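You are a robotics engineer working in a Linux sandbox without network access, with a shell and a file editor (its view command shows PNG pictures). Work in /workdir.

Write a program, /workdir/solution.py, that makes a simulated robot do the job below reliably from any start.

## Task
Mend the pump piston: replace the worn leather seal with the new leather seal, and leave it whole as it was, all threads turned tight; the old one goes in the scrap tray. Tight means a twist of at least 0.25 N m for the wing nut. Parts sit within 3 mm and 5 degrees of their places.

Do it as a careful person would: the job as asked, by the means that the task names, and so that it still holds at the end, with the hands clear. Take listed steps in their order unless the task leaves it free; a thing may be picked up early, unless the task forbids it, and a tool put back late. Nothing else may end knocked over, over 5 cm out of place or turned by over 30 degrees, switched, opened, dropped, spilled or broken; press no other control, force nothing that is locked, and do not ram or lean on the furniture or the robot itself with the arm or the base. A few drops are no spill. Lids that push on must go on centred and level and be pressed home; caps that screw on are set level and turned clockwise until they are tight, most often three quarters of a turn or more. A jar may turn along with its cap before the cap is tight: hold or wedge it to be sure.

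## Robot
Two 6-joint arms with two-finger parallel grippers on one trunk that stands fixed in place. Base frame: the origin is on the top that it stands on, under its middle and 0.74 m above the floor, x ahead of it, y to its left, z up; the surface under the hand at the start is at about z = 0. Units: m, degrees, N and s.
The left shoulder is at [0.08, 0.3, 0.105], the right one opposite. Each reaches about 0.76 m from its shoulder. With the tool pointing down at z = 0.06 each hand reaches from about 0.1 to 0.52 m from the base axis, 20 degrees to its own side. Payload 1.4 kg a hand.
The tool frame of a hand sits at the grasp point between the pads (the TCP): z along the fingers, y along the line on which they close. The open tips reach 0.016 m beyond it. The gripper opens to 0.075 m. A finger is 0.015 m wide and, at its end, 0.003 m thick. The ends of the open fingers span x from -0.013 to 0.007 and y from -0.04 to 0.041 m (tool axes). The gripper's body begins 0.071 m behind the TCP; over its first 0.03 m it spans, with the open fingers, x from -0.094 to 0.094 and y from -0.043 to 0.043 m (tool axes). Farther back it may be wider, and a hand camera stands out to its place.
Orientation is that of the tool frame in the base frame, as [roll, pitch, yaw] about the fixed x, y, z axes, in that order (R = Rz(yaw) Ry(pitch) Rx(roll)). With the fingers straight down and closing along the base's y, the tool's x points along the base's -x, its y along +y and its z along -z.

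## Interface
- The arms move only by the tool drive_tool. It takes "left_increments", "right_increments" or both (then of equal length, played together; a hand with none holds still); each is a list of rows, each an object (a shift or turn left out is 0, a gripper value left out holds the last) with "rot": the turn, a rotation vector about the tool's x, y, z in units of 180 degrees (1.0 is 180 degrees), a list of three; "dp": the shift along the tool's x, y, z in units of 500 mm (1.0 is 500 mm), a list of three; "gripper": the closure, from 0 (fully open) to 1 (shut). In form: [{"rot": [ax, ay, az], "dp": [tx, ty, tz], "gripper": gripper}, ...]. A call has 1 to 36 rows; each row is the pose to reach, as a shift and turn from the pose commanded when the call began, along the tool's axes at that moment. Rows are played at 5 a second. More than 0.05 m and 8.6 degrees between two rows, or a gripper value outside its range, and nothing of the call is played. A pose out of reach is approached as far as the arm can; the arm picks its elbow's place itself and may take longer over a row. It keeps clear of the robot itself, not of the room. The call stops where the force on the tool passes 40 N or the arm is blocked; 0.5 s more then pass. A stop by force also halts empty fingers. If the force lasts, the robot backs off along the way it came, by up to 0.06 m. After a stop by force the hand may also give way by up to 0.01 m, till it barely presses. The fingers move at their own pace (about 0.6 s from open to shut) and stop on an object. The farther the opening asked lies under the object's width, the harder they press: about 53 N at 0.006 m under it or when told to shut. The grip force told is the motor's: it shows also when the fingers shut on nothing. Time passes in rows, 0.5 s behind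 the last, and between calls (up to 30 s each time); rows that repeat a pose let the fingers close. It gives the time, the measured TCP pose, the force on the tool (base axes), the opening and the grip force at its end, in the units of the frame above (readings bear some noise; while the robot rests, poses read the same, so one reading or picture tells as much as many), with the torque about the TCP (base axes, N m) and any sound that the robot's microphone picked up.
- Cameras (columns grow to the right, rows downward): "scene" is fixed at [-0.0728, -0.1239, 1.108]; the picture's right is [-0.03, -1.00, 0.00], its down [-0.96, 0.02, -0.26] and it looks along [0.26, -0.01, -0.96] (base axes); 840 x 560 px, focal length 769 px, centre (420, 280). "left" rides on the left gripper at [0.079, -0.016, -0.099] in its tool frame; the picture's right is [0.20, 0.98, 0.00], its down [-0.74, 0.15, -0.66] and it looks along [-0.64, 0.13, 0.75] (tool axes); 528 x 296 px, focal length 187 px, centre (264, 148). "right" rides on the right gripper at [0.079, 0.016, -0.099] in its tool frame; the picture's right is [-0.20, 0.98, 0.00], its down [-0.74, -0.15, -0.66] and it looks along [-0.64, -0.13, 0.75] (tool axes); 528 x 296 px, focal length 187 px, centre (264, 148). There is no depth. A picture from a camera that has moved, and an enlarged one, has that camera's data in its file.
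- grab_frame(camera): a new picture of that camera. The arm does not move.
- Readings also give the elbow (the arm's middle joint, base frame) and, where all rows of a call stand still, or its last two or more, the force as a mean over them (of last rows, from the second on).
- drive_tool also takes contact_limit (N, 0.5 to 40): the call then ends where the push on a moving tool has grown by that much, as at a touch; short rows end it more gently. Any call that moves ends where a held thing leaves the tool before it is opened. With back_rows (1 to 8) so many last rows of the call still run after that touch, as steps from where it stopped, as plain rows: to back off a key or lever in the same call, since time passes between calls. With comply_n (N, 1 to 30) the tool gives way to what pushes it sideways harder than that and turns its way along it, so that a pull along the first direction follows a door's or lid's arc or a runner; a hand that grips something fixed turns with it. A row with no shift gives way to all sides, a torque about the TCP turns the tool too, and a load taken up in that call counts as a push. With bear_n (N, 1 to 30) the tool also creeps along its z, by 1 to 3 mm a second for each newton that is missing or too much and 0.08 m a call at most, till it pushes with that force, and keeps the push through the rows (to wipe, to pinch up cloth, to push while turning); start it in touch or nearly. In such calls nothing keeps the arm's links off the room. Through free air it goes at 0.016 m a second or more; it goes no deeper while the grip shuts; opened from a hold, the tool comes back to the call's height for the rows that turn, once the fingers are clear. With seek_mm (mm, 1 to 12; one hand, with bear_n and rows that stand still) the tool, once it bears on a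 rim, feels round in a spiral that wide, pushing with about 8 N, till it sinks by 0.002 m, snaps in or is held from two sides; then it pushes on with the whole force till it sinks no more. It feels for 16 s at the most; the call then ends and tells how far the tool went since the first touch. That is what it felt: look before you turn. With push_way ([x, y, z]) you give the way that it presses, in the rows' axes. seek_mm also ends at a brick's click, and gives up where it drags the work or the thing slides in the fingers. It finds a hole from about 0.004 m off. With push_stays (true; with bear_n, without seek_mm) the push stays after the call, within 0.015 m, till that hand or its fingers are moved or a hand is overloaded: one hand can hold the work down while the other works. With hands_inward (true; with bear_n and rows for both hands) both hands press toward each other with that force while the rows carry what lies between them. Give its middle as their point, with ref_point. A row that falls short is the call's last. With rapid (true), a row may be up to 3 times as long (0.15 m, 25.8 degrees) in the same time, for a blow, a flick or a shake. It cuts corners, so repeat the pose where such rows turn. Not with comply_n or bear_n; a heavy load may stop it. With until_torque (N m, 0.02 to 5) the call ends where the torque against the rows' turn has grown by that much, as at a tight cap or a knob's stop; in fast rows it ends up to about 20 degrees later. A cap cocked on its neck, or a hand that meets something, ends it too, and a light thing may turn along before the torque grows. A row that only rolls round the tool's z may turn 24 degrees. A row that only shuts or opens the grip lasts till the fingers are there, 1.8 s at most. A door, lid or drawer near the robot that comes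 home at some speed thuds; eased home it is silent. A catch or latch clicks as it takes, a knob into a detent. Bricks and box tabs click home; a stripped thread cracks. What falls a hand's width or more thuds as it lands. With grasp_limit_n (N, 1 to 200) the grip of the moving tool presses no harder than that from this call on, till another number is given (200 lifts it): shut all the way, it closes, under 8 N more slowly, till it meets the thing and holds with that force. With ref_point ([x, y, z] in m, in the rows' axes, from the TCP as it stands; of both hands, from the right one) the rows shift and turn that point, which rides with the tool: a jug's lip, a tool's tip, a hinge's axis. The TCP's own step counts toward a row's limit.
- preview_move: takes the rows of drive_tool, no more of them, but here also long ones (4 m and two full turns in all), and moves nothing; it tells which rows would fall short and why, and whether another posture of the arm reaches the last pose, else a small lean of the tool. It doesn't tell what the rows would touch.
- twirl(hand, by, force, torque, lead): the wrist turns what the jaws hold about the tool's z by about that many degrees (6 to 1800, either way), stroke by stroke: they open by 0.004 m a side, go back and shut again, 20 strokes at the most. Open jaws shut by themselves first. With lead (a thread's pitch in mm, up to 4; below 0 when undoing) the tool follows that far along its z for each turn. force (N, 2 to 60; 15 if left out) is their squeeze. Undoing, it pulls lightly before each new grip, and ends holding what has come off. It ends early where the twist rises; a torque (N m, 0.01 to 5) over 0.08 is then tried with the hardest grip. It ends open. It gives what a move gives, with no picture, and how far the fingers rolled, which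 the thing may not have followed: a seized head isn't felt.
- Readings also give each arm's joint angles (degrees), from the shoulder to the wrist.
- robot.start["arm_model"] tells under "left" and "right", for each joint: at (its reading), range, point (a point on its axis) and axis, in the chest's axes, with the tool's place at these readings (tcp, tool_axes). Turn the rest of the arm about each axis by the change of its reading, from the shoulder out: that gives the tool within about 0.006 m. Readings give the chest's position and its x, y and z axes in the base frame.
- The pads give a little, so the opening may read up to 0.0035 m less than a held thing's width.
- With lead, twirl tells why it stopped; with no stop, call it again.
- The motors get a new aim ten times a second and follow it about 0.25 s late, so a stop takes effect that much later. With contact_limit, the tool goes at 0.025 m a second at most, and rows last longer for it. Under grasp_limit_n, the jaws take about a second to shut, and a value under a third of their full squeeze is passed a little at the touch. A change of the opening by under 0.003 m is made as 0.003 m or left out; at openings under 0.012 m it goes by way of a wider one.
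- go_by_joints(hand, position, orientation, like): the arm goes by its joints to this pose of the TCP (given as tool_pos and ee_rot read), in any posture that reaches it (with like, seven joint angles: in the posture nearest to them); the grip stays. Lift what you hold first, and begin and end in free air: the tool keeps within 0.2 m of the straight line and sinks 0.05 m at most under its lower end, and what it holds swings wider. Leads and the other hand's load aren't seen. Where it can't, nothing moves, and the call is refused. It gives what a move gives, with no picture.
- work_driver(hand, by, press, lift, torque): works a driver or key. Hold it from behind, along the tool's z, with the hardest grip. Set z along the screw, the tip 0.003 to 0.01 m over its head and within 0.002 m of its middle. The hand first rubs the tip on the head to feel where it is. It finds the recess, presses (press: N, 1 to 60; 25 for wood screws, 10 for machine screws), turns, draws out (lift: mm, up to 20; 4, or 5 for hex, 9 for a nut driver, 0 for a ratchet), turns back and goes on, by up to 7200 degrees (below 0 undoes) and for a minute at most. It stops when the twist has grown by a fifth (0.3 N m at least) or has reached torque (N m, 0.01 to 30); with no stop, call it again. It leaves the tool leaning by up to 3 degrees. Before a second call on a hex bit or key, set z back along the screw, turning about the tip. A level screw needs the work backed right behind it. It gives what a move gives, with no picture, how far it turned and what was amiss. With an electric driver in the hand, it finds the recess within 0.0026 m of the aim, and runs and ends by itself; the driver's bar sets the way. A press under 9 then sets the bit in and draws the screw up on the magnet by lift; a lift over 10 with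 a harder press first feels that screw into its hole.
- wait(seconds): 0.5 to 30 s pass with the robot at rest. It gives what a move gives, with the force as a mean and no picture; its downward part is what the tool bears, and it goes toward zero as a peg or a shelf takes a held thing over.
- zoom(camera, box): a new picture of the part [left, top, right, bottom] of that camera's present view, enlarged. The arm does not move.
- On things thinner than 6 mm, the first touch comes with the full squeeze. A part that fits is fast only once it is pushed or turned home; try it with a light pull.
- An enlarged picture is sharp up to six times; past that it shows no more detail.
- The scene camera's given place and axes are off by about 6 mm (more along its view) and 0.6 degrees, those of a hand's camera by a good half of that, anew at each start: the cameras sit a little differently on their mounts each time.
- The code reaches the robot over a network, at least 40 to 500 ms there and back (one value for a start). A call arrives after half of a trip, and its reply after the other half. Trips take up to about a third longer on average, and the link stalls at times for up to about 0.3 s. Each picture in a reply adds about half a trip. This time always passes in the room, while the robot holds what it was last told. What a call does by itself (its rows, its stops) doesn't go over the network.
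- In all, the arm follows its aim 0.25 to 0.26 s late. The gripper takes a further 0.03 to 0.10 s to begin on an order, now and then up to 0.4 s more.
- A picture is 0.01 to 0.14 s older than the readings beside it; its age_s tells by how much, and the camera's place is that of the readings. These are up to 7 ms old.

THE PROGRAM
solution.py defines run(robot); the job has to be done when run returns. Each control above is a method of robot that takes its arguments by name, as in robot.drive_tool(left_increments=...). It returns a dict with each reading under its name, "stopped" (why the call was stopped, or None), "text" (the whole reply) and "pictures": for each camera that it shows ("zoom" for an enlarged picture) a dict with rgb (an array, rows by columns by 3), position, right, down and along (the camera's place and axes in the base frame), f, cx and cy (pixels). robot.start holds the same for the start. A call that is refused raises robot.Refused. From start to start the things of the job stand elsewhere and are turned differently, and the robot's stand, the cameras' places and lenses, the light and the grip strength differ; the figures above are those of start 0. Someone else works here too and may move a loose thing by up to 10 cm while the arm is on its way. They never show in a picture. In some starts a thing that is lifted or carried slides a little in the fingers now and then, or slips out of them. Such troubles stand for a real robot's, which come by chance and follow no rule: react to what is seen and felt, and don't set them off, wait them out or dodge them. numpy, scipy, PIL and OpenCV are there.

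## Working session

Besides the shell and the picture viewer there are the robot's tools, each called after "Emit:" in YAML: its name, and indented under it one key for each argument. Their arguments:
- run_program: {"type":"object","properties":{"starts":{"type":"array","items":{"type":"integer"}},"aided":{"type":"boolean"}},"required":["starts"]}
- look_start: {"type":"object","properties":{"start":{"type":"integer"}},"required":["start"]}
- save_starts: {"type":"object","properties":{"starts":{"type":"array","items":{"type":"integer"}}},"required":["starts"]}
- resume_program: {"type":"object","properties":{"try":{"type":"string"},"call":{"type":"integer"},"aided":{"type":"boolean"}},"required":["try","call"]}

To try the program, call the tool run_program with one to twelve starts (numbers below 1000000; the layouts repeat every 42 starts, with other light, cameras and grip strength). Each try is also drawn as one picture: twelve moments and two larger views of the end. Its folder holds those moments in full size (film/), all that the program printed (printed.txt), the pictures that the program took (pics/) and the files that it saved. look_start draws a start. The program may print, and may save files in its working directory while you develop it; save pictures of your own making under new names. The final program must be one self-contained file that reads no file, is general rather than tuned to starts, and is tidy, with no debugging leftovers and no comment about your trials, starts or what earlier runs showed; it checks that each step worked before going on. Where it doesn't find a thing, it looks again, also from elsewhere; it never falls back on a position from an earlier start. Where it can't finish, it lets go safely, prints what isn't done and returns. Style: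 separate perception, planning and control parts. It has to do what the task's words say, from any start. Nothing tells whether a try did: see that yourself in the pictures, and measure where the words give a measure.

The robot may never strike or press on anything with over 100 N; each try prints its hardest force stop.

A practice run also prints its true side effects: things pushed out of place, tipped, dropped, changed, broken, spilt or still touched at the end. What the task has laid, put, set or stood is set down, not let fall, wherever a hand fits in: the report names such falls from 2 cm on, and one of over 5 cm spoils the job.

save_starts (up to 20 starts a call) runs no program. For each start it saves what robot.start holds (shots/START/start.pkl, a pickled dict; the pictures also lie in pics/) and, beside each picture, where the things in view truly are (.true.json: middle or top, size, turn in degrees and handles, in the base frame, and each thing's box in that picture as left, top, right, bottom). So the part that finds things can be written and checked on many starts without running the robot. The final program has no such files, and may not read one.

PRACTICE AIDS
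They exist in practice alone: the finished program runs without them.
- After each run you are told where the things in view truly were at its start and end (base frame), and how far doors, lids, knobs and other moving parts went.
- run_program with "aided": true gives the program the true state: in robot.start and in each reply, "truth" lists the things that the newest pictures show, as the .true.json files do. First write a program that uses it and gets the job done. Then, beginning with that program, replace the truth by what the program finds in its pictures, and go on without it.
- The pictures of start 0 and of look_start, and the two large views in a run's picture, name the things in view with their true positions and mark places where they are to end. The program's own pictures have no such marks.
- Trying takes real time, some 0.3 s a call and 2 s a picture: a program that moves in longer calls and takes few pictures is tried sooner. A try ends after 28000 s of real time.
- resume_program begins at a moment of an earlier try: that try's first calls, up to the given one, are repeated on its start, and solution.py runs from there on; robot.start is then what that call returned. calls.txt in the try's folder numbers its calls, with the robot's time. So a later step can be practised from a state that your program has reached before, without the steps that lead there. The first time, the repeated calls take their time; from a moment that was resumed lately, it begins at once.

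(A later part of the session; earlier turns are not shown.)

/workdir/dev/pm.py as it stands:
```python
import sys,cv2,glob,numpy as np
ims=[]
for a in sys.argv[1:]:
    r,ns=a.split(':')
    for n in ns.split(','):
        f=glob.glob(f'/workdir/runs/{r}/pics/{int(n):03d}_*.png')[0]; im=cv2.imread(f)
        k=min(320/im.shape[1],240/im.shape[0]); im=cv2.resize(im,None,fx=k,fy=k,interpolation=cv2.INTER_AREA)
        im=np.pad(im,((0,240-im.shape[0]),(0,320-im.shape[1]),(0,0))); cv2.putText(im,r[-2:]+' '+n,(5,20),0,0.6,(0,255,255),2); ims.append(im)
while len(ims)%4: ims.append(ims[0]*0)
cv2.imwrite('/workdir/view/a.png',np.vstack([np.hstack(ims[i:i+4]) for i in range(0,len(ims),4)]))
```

Emit:
run_program:
  starts: [101,102,103,104,105,106,107,108,109,110,111,113]

```text
start 101: the program ran to its end; ended at 721 s after 387 calls; force stops 0; side effects: none; picture: runs/051_start101/film.png
truly, at the start (base frame, m): piston body middle [0.31, 0.07, 0.059], turned -90.0 degrees; new leather seal middle [0.301, 0.217, 0.009], turned -124.0 degrees; follower middle [0.31, 0.07, 0.089], turned -90.0 degrees; spacer middle [0.31, 0.07, 0.108], turned -90.0 degrees; wing nut middle [0.31, 0.07, 0.126], turned -90.0 degrees; worn leather seal middle [0.31, 0.07, 0.081], turned -90.0 degrees; scrap tray top [0.34, -0.2, 0.004], turned -90.0 degrees; scrap tray middle [0.34, -0.2, 0.015], turned -90.0 degrees; pump barrel middle [0.64, -0.43, 0.108], turned -90.0 degrees; leaflet middle [0.651, 0.039, 0.133], turned -91.0 degrees; bench oiler middle [0.67, 0.61, 0.086], turned -60.0 degrees
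truly, at the end (base frame, m): piston body middle [0.31, 0.07, 0.059], turned -90.0 degrees; new leather seal middle [0.31, 0.069, 0.08], turned -119.0 degrees; follower middle [0.31, 0.07, 0.089], turned -90.0 degrees; spacer middle [0.31, 0.07, 0.108], turned -90.0 degrees; wing nut middle [0.31, 0.07, 0.126], turned -120.0 degrees; worn leather seal middle [0.335, -0.2, 0.013], turned -122.0 degrees; scrap tray top [0.34, -0.2, 0.004], turned -90.0 degrees; scrap tray middle [0.34, -0.2, 0.015], turned -90.0 degrees
Setback: the new seal is not as it was
Done: the new seal is fitted, the wing nut is tight and the worn seal lies in the tray.

start 102: the program ran to its end; ended at 813 s after 425 calls; force stops 0; side effects: none; picture: runs/051_start102/film.png
truly, at the start (base frame, m): piston body middle [0.26, 0.02, 0.059], turned -90.0 degrees; new leather seal middle [0.353, 0.265, 0.009], turned -73.0 degrees; follower middle [0.26, 0.02, 0.089], turned -90.0 degrees; spacer middle [0.26, 0.02, 0.108], turned -90.0 degrees; wing nut middle [0.26, 0.02, 0.126], turned -90.0 degrees; worn leather seal middle [0.26, 0.02, 0.081], turned -90.0 degrees; scrap tray top [0.29, -0.25, 0.004], turned -90.0 degrees; scrap tray middle [0.29, -0.25, 0.015], turned -90.0 degrees; leaflet middle [0.551, -0.072, 0.133], turned -83.0 degrees; pump barrel middle [0.59, -0.48, 0.108], turned -90.0 degrees; tallow tin middle [0.63, 0.44, 0.023], turned -80.0 degrees; bench oiler middle [0.62, 0.56, 0.086], turned -60.0 degrees
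truly, at the end (base frame, m): piston body middle [0.26, 0.02, 0.059], turned -90.0 degrees; new leather seal middle [0.26, 0.02, 0.08], turned -121.0 degrees; follower middle [0.26, 0.02, 0.089], turned -75.0 degrees; spacer middle [0.26, 0.02, 0.108], turned -92.0 degrees; wing nut middle [0.26, 0.02, 0.126], turned 47.0 degrees; worn leather seal middle [0.29, -0.247, 0.013], turned -146.0 degrees; scrap tray top [0.29, -0.25, 0.004], turned -90.0 degrees; scrap tray middle [0.29, -0.25, 0.015], turned -90.0 degrees
Setback: the follower left the fingers
Setback: the left hand has no room for the wing nut
Setback: the wing nut left the fingers
Done: the new seal is fitted, the wing nut is tight and the worn seal lies in the tray.

start 103: the program ran to its end; ended at 731 s after 421 calls; force stops 0; side effects: none; picture: runs/051_start103/film.png
truly, at the start (base frame, m): piston body middle [0.26, 0.02, 0.059], turned -90.0 degrees; new leather seal middle [0.269, 0.213, 0.009], turned 104.0 degrees; follower middle [0.26, 0.02, 0.089], turned -90.0 degrees; spacer middle [0.26, 0.02, 0.108], turned -90.0 degrees; wing nut middle [0.26, 0.02, 0.126], turned -90.0 degrees; worn leather seal middle [0.26, 0.02, 0.081], turned -90.0 degrees; scrap tray top [0.29, -0.25, 0.004], turned -90.0 degrees; scrap tray middle [0.29, -0.25, 0.015], turned -90.0 degrees; pump barrel middle [0.59, -0.48, 0.108], turned -90.0 degrees; tallow tin middle [0.63, 0.44, 0.023], turned -80.0 degrees; leaflet middle [0.523, -0.002, 0.133], turned -90.0 degrees; bench oiler middle [0.62, 0.56, 0.086], turned -60.0 degrees
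truly, at the end (base frame, m): piston body middle [0.26, 0.02, 0.059], turned -90.0 degrees; new leather seal middle [0.26, 0.02, 0.08], turned 74.0 degrees; follower middle [0.26, 0.019, 0.089], turned -92.0 degrees; spacer middle [0.26, 0.02, 0.108], turned -89.0 degrees; wing nut middle [0.26, 0.02, 0.126], turned -134.0 degrees; worn leather seal middle [0.287, -0.249, 0.013], turned -138.0 degrees; scrap tray top [0.29, -0.25, 0.004], turned -90.0 degrees; scrap tray middle [0.29, -0.25, 0.015], turned -90.0 degrees
Done: the new seal is fitted, the wing nut is tight and the worn seal lies in the tray.

start 104: the program ran to its end; ended at 709 s after 452 calls; force stops 0; side effects: none; picture: runs/051_start104/film.png
truly, at the start (base frame, m): piston body middle [0.26, 0.02, 0.059], turned -90.0 degrees; new leather seal middle [0.277, 0.236, 0.009], turned 97.0 degrees; follower middle [0.26, 0.02, 0.089], turned -90.0 degrees; spacer middle [0.26, 0.02, 0.108], turned -90.0 degrees; wing nut middle [0.26, 0.02, 0.126], turned -90.0 degrees; worn leather seal middle [0.26, 0.02, 0.081], turned -90.0 degrees; scrap tray top [0.29, -0.25, 0.004], turned -90.0 degrees; scrap tray middle [0.29, -0.25, 0.015], turned -90.0 degrees; pump barrel middle [0.59, -0.48, 0.108], turned -90.0 degrees; tallow tin middle [0.63, 0.44, 0.023], turned -80.0 degrees; leaflet middle [0.54, 0.009, 0.133], turned -86.0 degrees; bench oiler middle [0.62, 0.56, 0.086], turned -60.0 degrees
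truly, at the end (base frame, m): piston body middle [0.26, 0.02, 0.059], turned -90.0 degrees; new leather seal middle [0.26, 0.02, 0.08], turned 59.0 degrees; follower middle [0.26, 0.02, 0.089], turned -91.0 degrees; spacer middle [0.26, 0.02, 0.108], turned -90.0 degrees; wing nut middle [0.26, 0.02, 0.126], turned -130.0 degrees; worn leather seal middle [0.284, -0.249, 0.013], turned -145.0 degrees; scrap tray top [0.29, -0.25, 0.004], turned -90.0 degrees; scrap tray middle [0.29, -0.25, 0.015], turned -90.0 degrees
Done: the new seal is fitted, the wing nut is tight and the worn seal lies in the tray.

start 105: the program ran to its end; ended at 594 s after 332 calls; force stops 0; side effects: none; picture: runs/051_start105/film.png
truly, at the start (base frame, m): piston body middle [0.31, 0.17, 0.059], turned -90.0 degrees; new leather seal middle [0.413, 0.133, 0.009], turned 151.0 degrees; follower middle [0.31, 0.17, 0.089], turned -90.0 degrees; spacer middle [0.31, 0.17, 0.108], turned -90.0 degrees; wing nut middle [0.31, 0.17, 0.126], turned -90.0 degrees; worn leather seal middle [0.31, 0.17, 0.081], turned -90.0 degrees; scrap tray top [0.34, -0.1, 0.004], turned -90.0 degrees; scrap tray middle [0.34, -0.1, 0.015], turned -90.0 degrees; pump barrel middle [0.64, -0.33, 0.108], turned -90.0 degrees; leaflet middle [0.619, 0.037, 0.133], turned -87.0 degrees
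truly, at the end (base frame, m): piston body middle [0.31, 0.17, 0.059], turned -90.0 degrees; new leather seal middle [0.31, 0.17, 0.08], turned 89.0 degrees; follower middle [0.31, 0.17, 0.089], turned -98.0 degrees; spacer middle [0.31, 0.17, 0.108], turned -136.0 degrees; wing nut middle [0.31, 0.17, 0.126], turned -106.0 degrees; worn leather seal middle [0.34, -0.098, 0.013], turned -88.0 degrees; scrap tray top [0.34, -0.1, 0.004], turned -90.0 degrees
Done: the new seal is fitted, the wing nut is tight and the worn seal lies in the tray.

start 106: the program ran to its end; ended at 698 s after 349 calls; force stops 0; side effects: none; picture: runs/051_start106/film.png
truly, at the start (base frame, m): piston body middle [0.21, -0.18, 0.059], turned -90.0 degrees; new leather seal middle [0.26, 0.076, 0.009], turned -69.0 degrees; follower middle [0.21, -0.18, 0.089], turned -90.0 degrees; spacer middle [0.21, -0.18, 0.108], turned -90.0 degrees; wing nut middle [0.21, -0.18, 0.126], turned -90.0 degrees; worn leather seal middle [0.21, -0.18, 0.081], turned -90.0 degrees; scrap tray top [0.24, -0.45, 0.004], turned -90.0 degrees; leaflet middle [0.528, -0.277, 0.133], turned -89.0 degrees; bench oiler middle [0.57, 0.36, 0.086], turned -60.0 degrees; tallow tin middle [0.58, 0.24, 0.023], turned -80.0 degrees; scrap tray middle [0.24, -0.45, 0.015], turned -90.0 degrees; pump barrel middle [0.54, -0.68, 0.108], turned -90.0 degrees
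truly, at the end (base frame, m): piston body middle [0.21, -0.18, 0.059], turned -90.0 degrees; new leather seal middle [0.21, -0.18, 0.08], turned -51.0 degrees; follower middle [0.21, -0.18, 0.089], turned -91.0 degrees; spacer middle [0.21, -0.18, 0.108], turned -92.0 degrees; wing nut middle [0.21, -0.18, 0.126], turned -39.0 degrees; scrap tray middle [0.24, -0.45, 0.015], turned -90.0 degrees
Done: the new seal is fitted, the wing nut is tight and the worn seal lies in the tray.

start 107: the program ran to its end; ended at 720 s after 450 calls; force stops 0; side effects: none; picture: runs/051_start107/film.png
truly, at the start (base frame, m): piston body middle [0.31, 0.07, 0.059], turned -90.0 degrees; new leather seal middle [0.379, 0.173, 0.009], turned -11.0 degrees; follower middle [0.31, 0.07, 0.089], turned -90.0 degrees; spacer middle [0.31, 0.07, 0.108], turned -90.0 degrees; wing nut middle [0.31, 0.07, 0.126], turned -90.0 degrees; worn leather seal middle [0.31, 0.07, 0.081], turned -90.0 degrees; scrap tray middle [0.34, -0.2, 0.015], turned -90.0 degrees; leaflet middle [0.562, 0.124, 0.133], turned -92.0 degrees; pump barrel middle [0.64, -0.43, 0.108], turned -90.0 degrees; tallow tin middle [0.68, 0.49, 0.023], turned -80.0 degrees; bench oiler middle [0.67, 0.61, 0.086], turned -60.0 degrees
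truly, at the end (base frame, m): piston body middle [0.31, 0.07, 0.059], turned -90.0 degrees; new leather seal middle [0.31, 0.07, 0.08], turned -80.0 degrees; follower middle [0.31, 0.07, 0.089], turned -84.0 degrees; spacer middle [0.31, 0.07, 0.108], turned -90.0 degrees; wing nut middle [0.31, 0.07, 0.126], turned -118.0 degrees; worn leather seal middle [0.335, -0.198, 0.013], turned -125.0 degrees; scrap tray top [0.34, -0.2, 0.004], turned -90.0 degrees; scrap tray middle [0.34, -0.2, 0.015], turned -90.0 degrees
Setback: the follower left the fingers
Done: the new seal is fitted, the wing nut is tight and the worn seal lies in the tray.

start 108: the program ran to its end; ended at 626 s after 375 calls; force stops 0; side effects: none; picture: runs/051_start108/film.png
truly, at the start (base frame, m): piston body middle [0.31, 0.07, 0.059], turned -90.0 degrees; new leather seal middle [0.383, 0.254, 0.009], turned 3.0 degrees; follower middle [0.31, 0.07, 0.089], turned -90.0 degrees; spacer middle [0.31, 0.07, 0.108], turned -90.0 degrees; wing nut middle [0.31, 0.07, 0.126], turned -90.0 degrees; worn leather seal middle [0.31, 0.07, 0.081], turned -90.0 degrees; scrap tray top [0.34, -0.2, 0.004], turned -90.0 degrees; scrap tray middle [0.34, -0.2, 0.015], turned -90.0 degrees; leaflet middle [0.623, 0.144, 0.133], turned -81.0 degrees; pump barrel middle [0.64, -0.43, 0.108], turned -90.0 degrees; tallow tin middle [0.68, 0.49, 0.023], turned -80.0 degrees; bench oiler middle [0.67, 0.61, 0.086], turned -60.0 degrees
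truly, at the end (base frame, m): piston body middle [0.31, 0.07, 0.059], turned -90.0 degrees; new leather seal middle [0.31, 0.07, 0.08], turned -30.0 degrees; follower middle [0.31, 0.07, 0.089], turned -89.0 degrees; spacer middle [0.31, 0.07, 0.108], turned -89.0 degrees; wing nut middle [0.31, 0.07, 0.126], turned -117.0 degrees; worn leather seal middle [0.334, -0.2, 0.013], turned -125.0 degrees; scrap tray top [0.34, -0.2, 0.004], turned -90.0 degrees; scrap tray middle [0.34, -0.2, 0.015], turned -90.0 degrees
Done: the new seal is fitted, the wing nut is tight and the worn seal lies in the tray.

start 109: the program ran to its end; ended at 772 s after 397 calls; force stops 0; side effects: none; picture: runs/051_start109/film.png
truly, at the start (base frame, m): piston body middle [0.31, 0.07, 0.059], turned -90.0 degrees; new leather seal middle [0.408, 0.169, 0.009], turned 175.0 degrees; follower middle [0.31, 0.07, 0.089], turned -90.0 degrees; spacer middle [0.31, 0.07, 0.108], turned -90.0 degrees; wing nut middle [0.31, 0.07, 0.126], turned -90.0 degrees; worn leather seal middle [0.31, 0.07, 0.081], turned -90.0 degrees; scrap tray top [0.34, -0.2, 0.004], turned -90.0 degrees; scrap tray middle [0.34, -0.2, 0.015], turned -90.0 degrees; leaflet middle [0.585, 0.09, 0.133], turned -88.0 degrees; pump barrel middle [0.64, -0.43, 0.108], turned -90.0 degrees; bench oiler middle [0.67, 0.61, 0.086], turned -60.0 degrees
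truly, at the end (base frame, m): piston body middle [0.31, 0.07, 0.059], turned -90.0 degrees; new leather seal middle [0.31, 0.07, 0.08], turned 153.0 degrees; follower middle [0.31, 0.07, 0.089], turned -89.0 degrees; spacer middle [0.31, 0.07, 0.108], turned -91.0 degrees; wing nut middle [0.31, 0.07, 0.126], turned -120.0 degrees; worn leather seal middle [0.339, -0.198, 0.013], turned -140.0 degrees; scrap tray top [0.34, -0.2, 0.004], turned -90.0 degrees; scrap tray middle [0.34, -0.2, 0.015], turned -90.0 degrees
Done: the new seal is fitted, the wing nut is tight and the worn seal lies in the tray.

start 110: the program ran to its end; ended at 885 s after 524 calls; force stops 0; side effects: none; picture: runs/051_start110/film.png
truly, at the start (base frame, m): piston body middle [0.21, -0.23, 0.059], turned -90.0 degrees; new leather seal middle [0.157, -0.043, 0.009], turned 71.0 degrees; follower middle [0.21, -0.23, 0.089], turned -90.0 degrees; spacer middle [0.21, -0.23, 0.108], turned -90.0 degrees; wing nut middle [0.21, -0.23, 0.126], turned -90.0 degrees; worn leather seal middle [0.21, -0.23, 0.081], turned -90.0 degrees; scrap tray top [0.24, -0.5, 0.004], turned -90.0 degrees; leaflet middle [0.503, -0.349, 0.133], turned -85.0 degrees; bench oiler middle [0.57, 0.31, 0.086], turned -60.0 degrees; tallow tin middle [0.58, 0.19, 0.023], turned -80.0 degrees; scrap tray middle [0.24, -0.5, 0.015], turned -90.0 degrees
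truly, at the end (base frame, m): piston body middle [0.21, -0.23, 0.059], turned -90.0 degrees; new leather seal middle [0.21, -0.23, 0.08], turned 30.0 degrees; follower middle [0.21, -0.23, 0.089], turned -91.0 degrees; spacer middle [0.21, -0.231, 0.108], turned -90.0 degrees; wing nut middle [0.21, -0.23, 0.126], turned -43.0 degrees; worn leather seal middle [0.239, -0.499, 0.013], turned -118.0 degrees; scrap tray top [0.24, -0.5, 0.004], turned -90.0 degrees; scrap tray middle [0.24, -0.5, 0.015], turned -90.0 degrees
Setback: the right hand has no room for the wing nut
Done: the new seal is fitted, the wing nut is tight and the worn seal lies in the tray.

start 111: the program ran to its end; ended at 771 s after 436 calls; force stops 0; side effects: none; picture: runs/051_start111/film.png
truly, at the start (base frame, m): piston body middle [0.31, 0.07, 0.059], turned -90.0 degrees; new leather seal middle [0.382, 0.263, 0.009], turned 174.0 degrees; follower middle [0.31, 0.07, 0.089], turned -90.0 degrees; spacer middle [0.31, 0.07, 0.108], turned -90.0 degrees; wing nut middle [0.31, 0.07, 0.126], turned -90.0 degrees; worn leather seal middle [0.31, 0.07, 0.081], turned -90.0 degrees; scrap tray top [0.34, -0.2, 0.004], turned -90.0 degrees; scrap tray middle [0.34, -0.2, 0.015], turned -90.0 degrees; pump barrel middle [0.64, -0.43, 0.108], turned -90.0 degrees; leaflet middle [0.581, -0.051, 0.133], turned -89.0 degrees; tallow tin middle [0.68, 0.49, 0.023], turned -80.0 degrees; bench oiler middle [0.67, 0.61, 0.086], turned -60.0 degrees
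truly, at the end (base frame, m): piston body middle [0.31, 0.07, 0.059], turned -90.0 degrees; new leather seal middle [0.31, 0.07, 0.08], turned 139.0 degrees; follower middle [0.31, 0.07, 0.089], turned -89.0 degrees; spacer middle [0.31, 0.07, 0.108], turned -92.0 degrees; wing nut middle [0.31, 0.07, 0.126], turned -123.0 degrees; worn leather seal middle [0.335, -0.202, 0.013], turned -142.0 degrees; scrap tray top [0.34, -0.2, 0.004], turned -90.0 degrees; scrap tray middle [0.34, -0.2, 0.015], turned -90.0 degrees
Done: the new seal is fitted, the wing nut is tight and the worn seal lies in the tray.

start 113: the program ran to its end; ended at 709 s after 407 calls; force stops 0; side effects: none; picture: runs/051_start113/film.png
truly, at the start (base frame, m): piston body middle [0.31, 0.17, 0.059], turned -90.0 degrees; new leather seal middle [0.413, 0.155, 0.009], turned -34.0 degrees; follower middle [0.31, 0.17, 0.089], turned -90.0 degrees; spacer middle [0.31, 0.17, 0.108], turned -90.0 degrees; wing nut middle [0.31, 0.17, 0.126], turned -90.0 degrees; worn leather seal middle [0.31, 0.17, 0.081], turned -90.0 degrees; scrap tray top [0.34, -0.1, 0.004], turned -90.0 degrees; scrap tray middle [0.34, -0.1, 0.015], turned -90.0 degrees; leaflet middle [0.626, 0.198, 0.133], turned -95.0 degrees; pump barrel middle [0.64, -0.33, 0.108], turned -90.0 degrees; tallow tin middle [0.68, 0.59, 0.023], turned -80.0 degrees
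truly, at the end (base frame, m): piston body middle [0.31, 0.17, 0.059], turned -90.0 degrees; new leather seal middle [0.31, 0.17, 0.08], turned -100.0 degrees; follower middle [0.31, 0.17, 0.089], turned -91.0 degrees; spacer middle [0.31, 0.17, 0.108], turned -90.0 degrees; wing nut middle [0.31, 0.17, 0.126], turned -105.0 degrees; worn leather seal middle [0.338, -0.097, 0.013], turned -88.0 degrees; scrap tray top [0.34, -0.1, 0.004], turned -90.0 degrees
Done: the new seal is fitted, the wing nut is tight and the worn seal lies in the tray.
```

View /workdir/runs/051_start106/film.png

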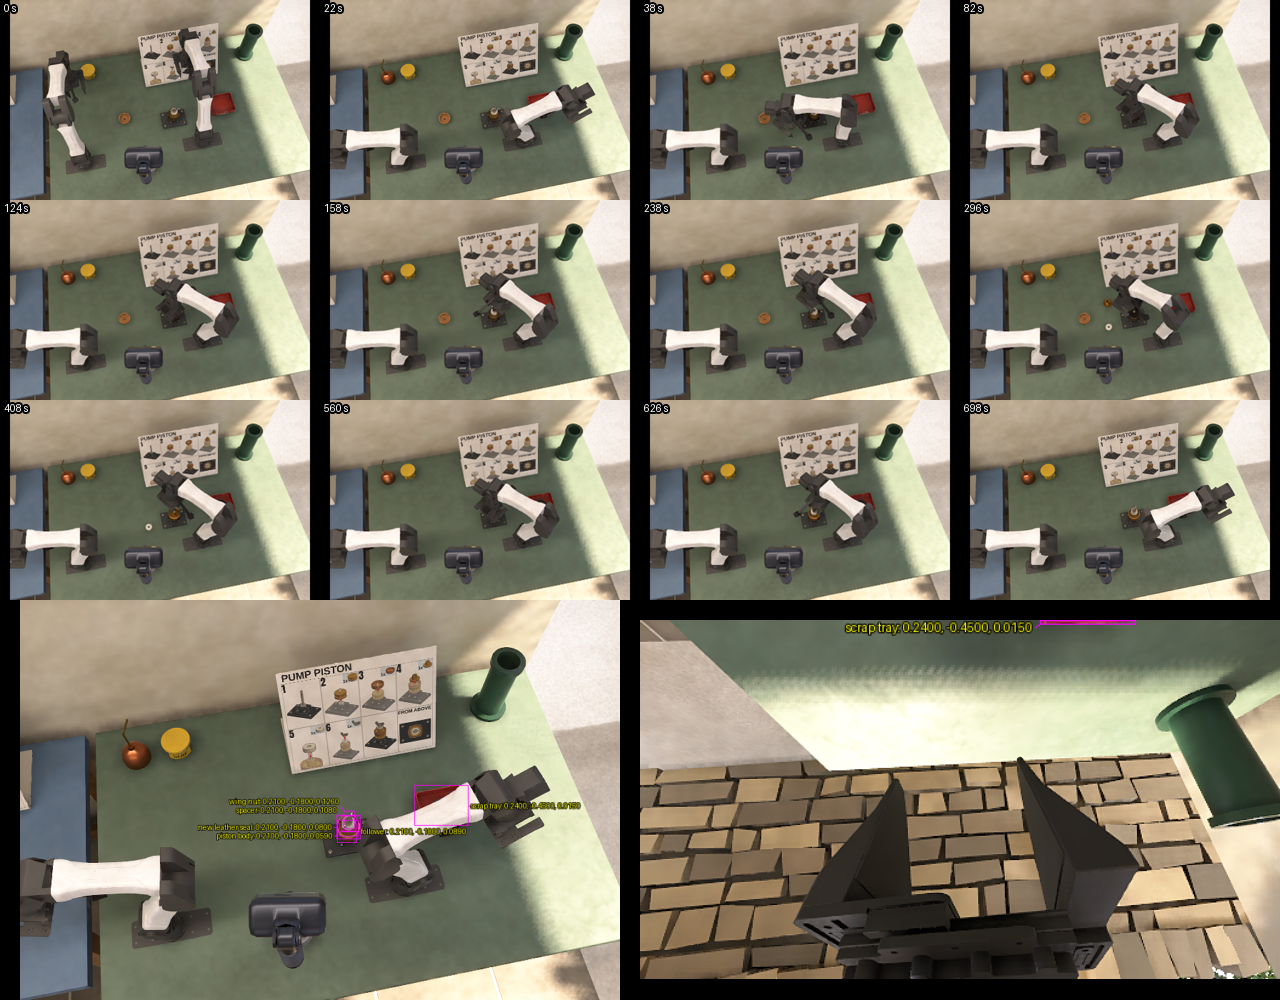

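View /workdir/runs/051_start102/film.png

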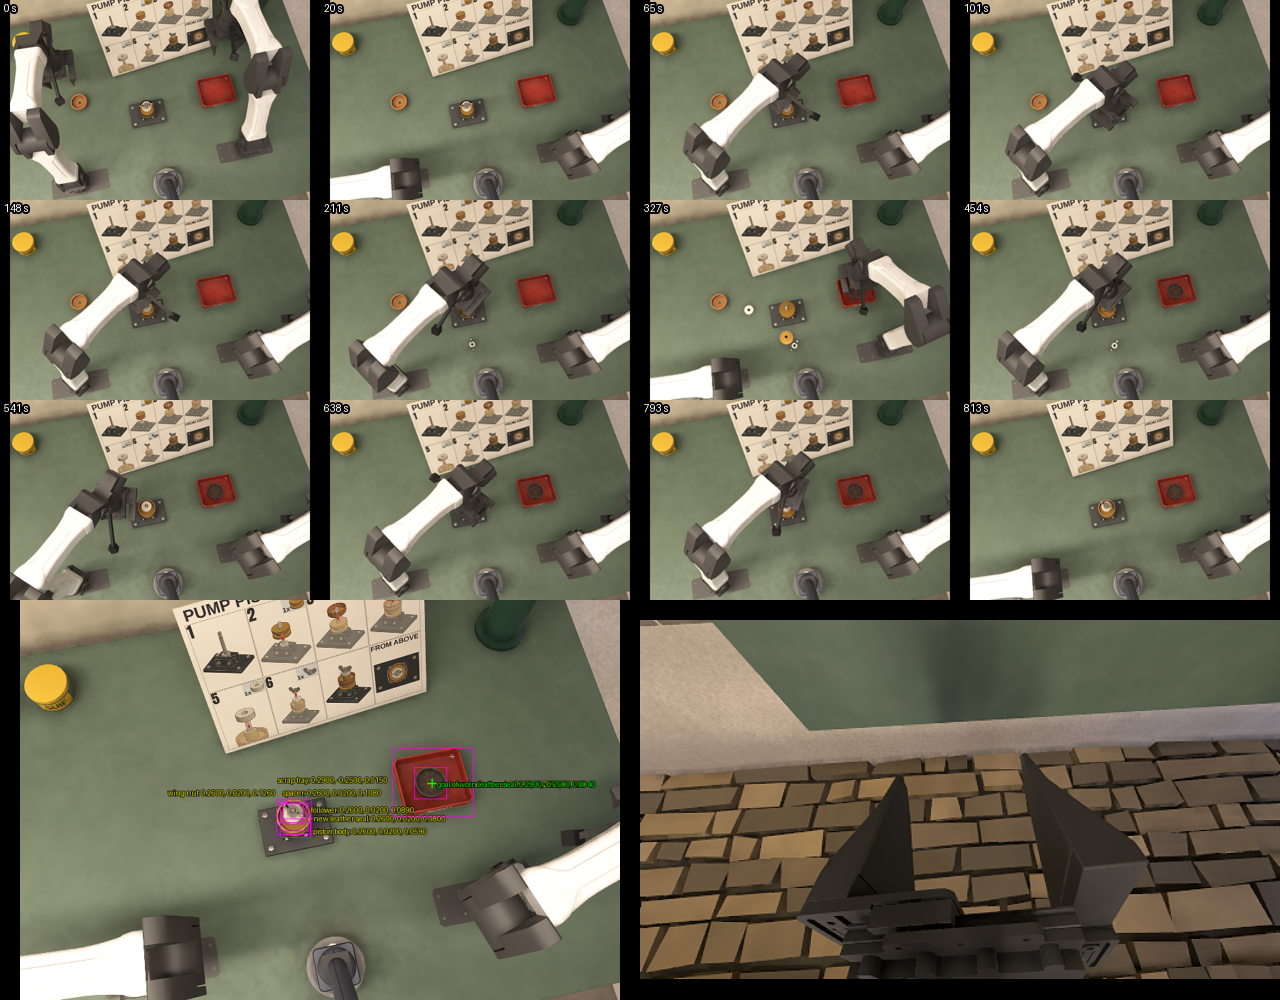

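```bash
cd /workdir; cp solution.py dev/solution_051.py; cp -r src dev/src_051; for s in 101 102 103 104 105 106 107 108 109 110 111 113; do echo -n "$s: "; ls runs/051_start$s/pics | grep png | tail -6 | tr '\n' ' '; echo; done; ls runs/051_start106/pics | grep png | tr '\n' ' ' | sed 's/.png//g; s/_zoom//g'
```

```text
101: 414_zoom.png 427_zoom.png 430_scene.png 431_zoom.png 432_scene.png 433_zoom.png 
102: 454_zoom.png 468_zoom.png 471_scene.png 472_zoom.png 473_scene.png 474_zoom.png 
103: 448_zoom.png 463_zoom.png 467_scene.png 468_zoom.png 469_scene.png 470_zoom.png 
104: 480_zoom.png 494_zoom.png 497_scene.png 498_zoom.png 499_scene.png 500_zoom.png 
105: 355_zoom.png 371_zoom.png 374_scene.png 375_zoom.png 376_scene.png 377_zoom.png 
106: 389_zoom.png 390_zoom.png 391_zoom.png 392_zoom.png 393_zoom.png 394_zoom.png 
107: 478_zoom.png 491_zoom.png 495_scene.png 496_zoom.png 497_scene.png 498_zoom.png 
108: 402_zoom.png 414_zoom.png 418_scene.png 419_zoom.png 420_scene.png 421_zoom.png 
109: 425_zoom.png 439_zoom.png 442_scene.png 443_zoom.png 444_scene.png 445_zoom.png 
110: 530_zoom.png 568_zoom.png 571_scene.png 572_zoom.png 573_scene.png 574_zoom.png 
111: 479_scene.png 480_zoom.png 481_zoom.png 482_zoom.png 483_zoom.png 484_zoom.png 
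113: 435_zoom.png 448_zoom.png 451_scene.png 452_zoom.png 453_scene.png 454_zoom.png 
000_left 000_right 000_scene 001_scene 002 003_scene 004 005_scene 006 013_scene 014_scene 015 016 017 018 019 021 022_scene 023 027_right 030_right 032_right 035 037 040 044 046 054 063 070 076 082 089 095 101 108 114 120 127 133 136 140 143 149 152 156 159 166 169 173 175 182 184_right 185 188 192 194 204 206 213 218 220 225 227 235 238 244 248 250 254 257 263 265 271 273 277 279 286 288 296 298 300 307 309 315 320 325 331 336 342 347 352 359 366 372 385 388_scene 389 390 391 392 393 394 
```

```bash
cd /workdir && a=""; for s in 101 102 103 104 105 106 107 108 109 110 111 113; do n=$(ls runs/051_start$s/pics | grep png | awk -F_ '{if($2=="scene.png" && p!="" && $1-p<6 && $1-p>2) k=p; p=$1} END{print k}'); a="$a 051_start$s:$n"; done; echo $a; python dev/pm.py $a 051_start106:185,188,192,194
```

```text
051_start101:427 051_start102:468 051_start103:463 051_start104:494 051_start105:371 051_start106:385 051_start107:491 051_start108:414 051_start109:439 051_start110:568 051_start111:476 051_start113:448
```

View /workdir/view/a.png

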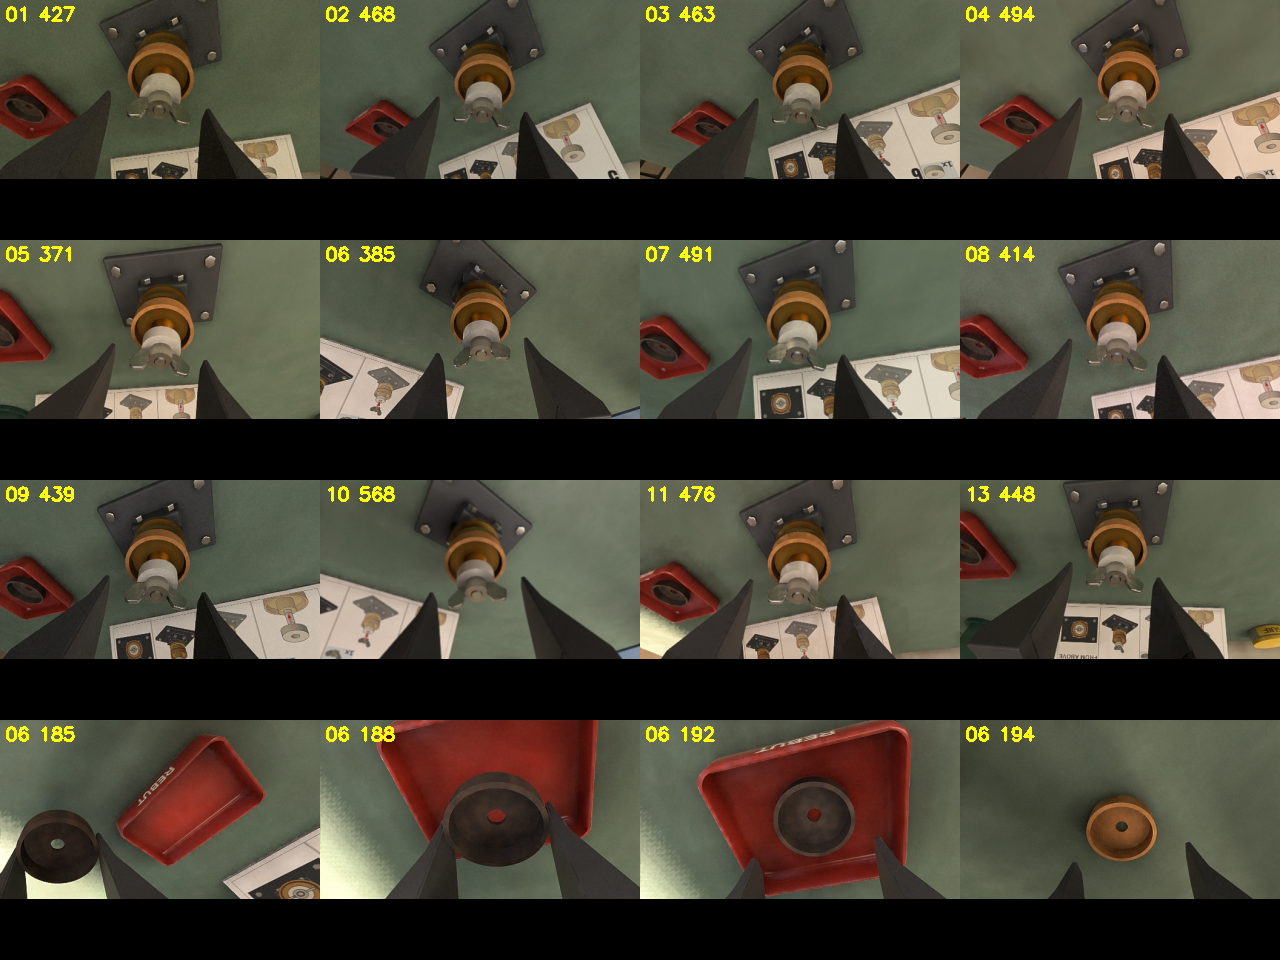

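```bash
cd /workdir && cmp solution.py runs/051_start113/solution.py && echo same; grep -n "open(\|pickle\|truth\|imwrite\|imread\|/workdir\|TODO\|trial\|np.load\|^import\|^from\|print(" solution.py; python -m pyflakes solution.py 2>&1 | head -3; wc -l solution.py; sed -n 1,25p solution.py
```

```text
same
3:import copy
4:import itertools
5:from collections import Counter, deque
6:from dataclasses import dataclass, replace
7:from functools import cache, cached_property
9:import cv2
10:import numpy as np
11:from scipy.optimize import least_squares
12:from scipy.spatial import ConvexHull
13:from scipy.spatial.transform import Rotation
2275:            print("The wing nut does not run down to its seat; taking it off to start it again.")
2321:            print(f"Setback: {setback}")
2348:            return print("Not done: the things for the job were not found, so nothing was touched.")
2355:        print("Not done: " + "; ".join(left or ["the last look at the work"]) + ".")
2361:        print("Done: the new seal is fitted, the wing nut is tight and the worn seal lies in the tray.")
python3.13: No module named pyflakes
2365 solution.py
"""Mend the pump piston: swap the worn leather seal for the new one."""

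import copy
import itertools
from collections import Counter, deque
from dataclasses import dataclass, replace
from functools import cache, cached_property

import cv2
import numpy as np
from scipy.optimize import least_squares
from scipy.spatial import ConvexHull
from scipy.spatial.transform import Rotation

# ======================================================================== geometry

MM = 1e-3
DEG = np.pi / 180
UP = np.array([0.0, 0.0, 1.0])


def unit(v):
    v = np.asarray(v, float)
    return v / np.maximum(np.linalg.norm(v, axis=-1, keepdims=True), 1e-12)
```

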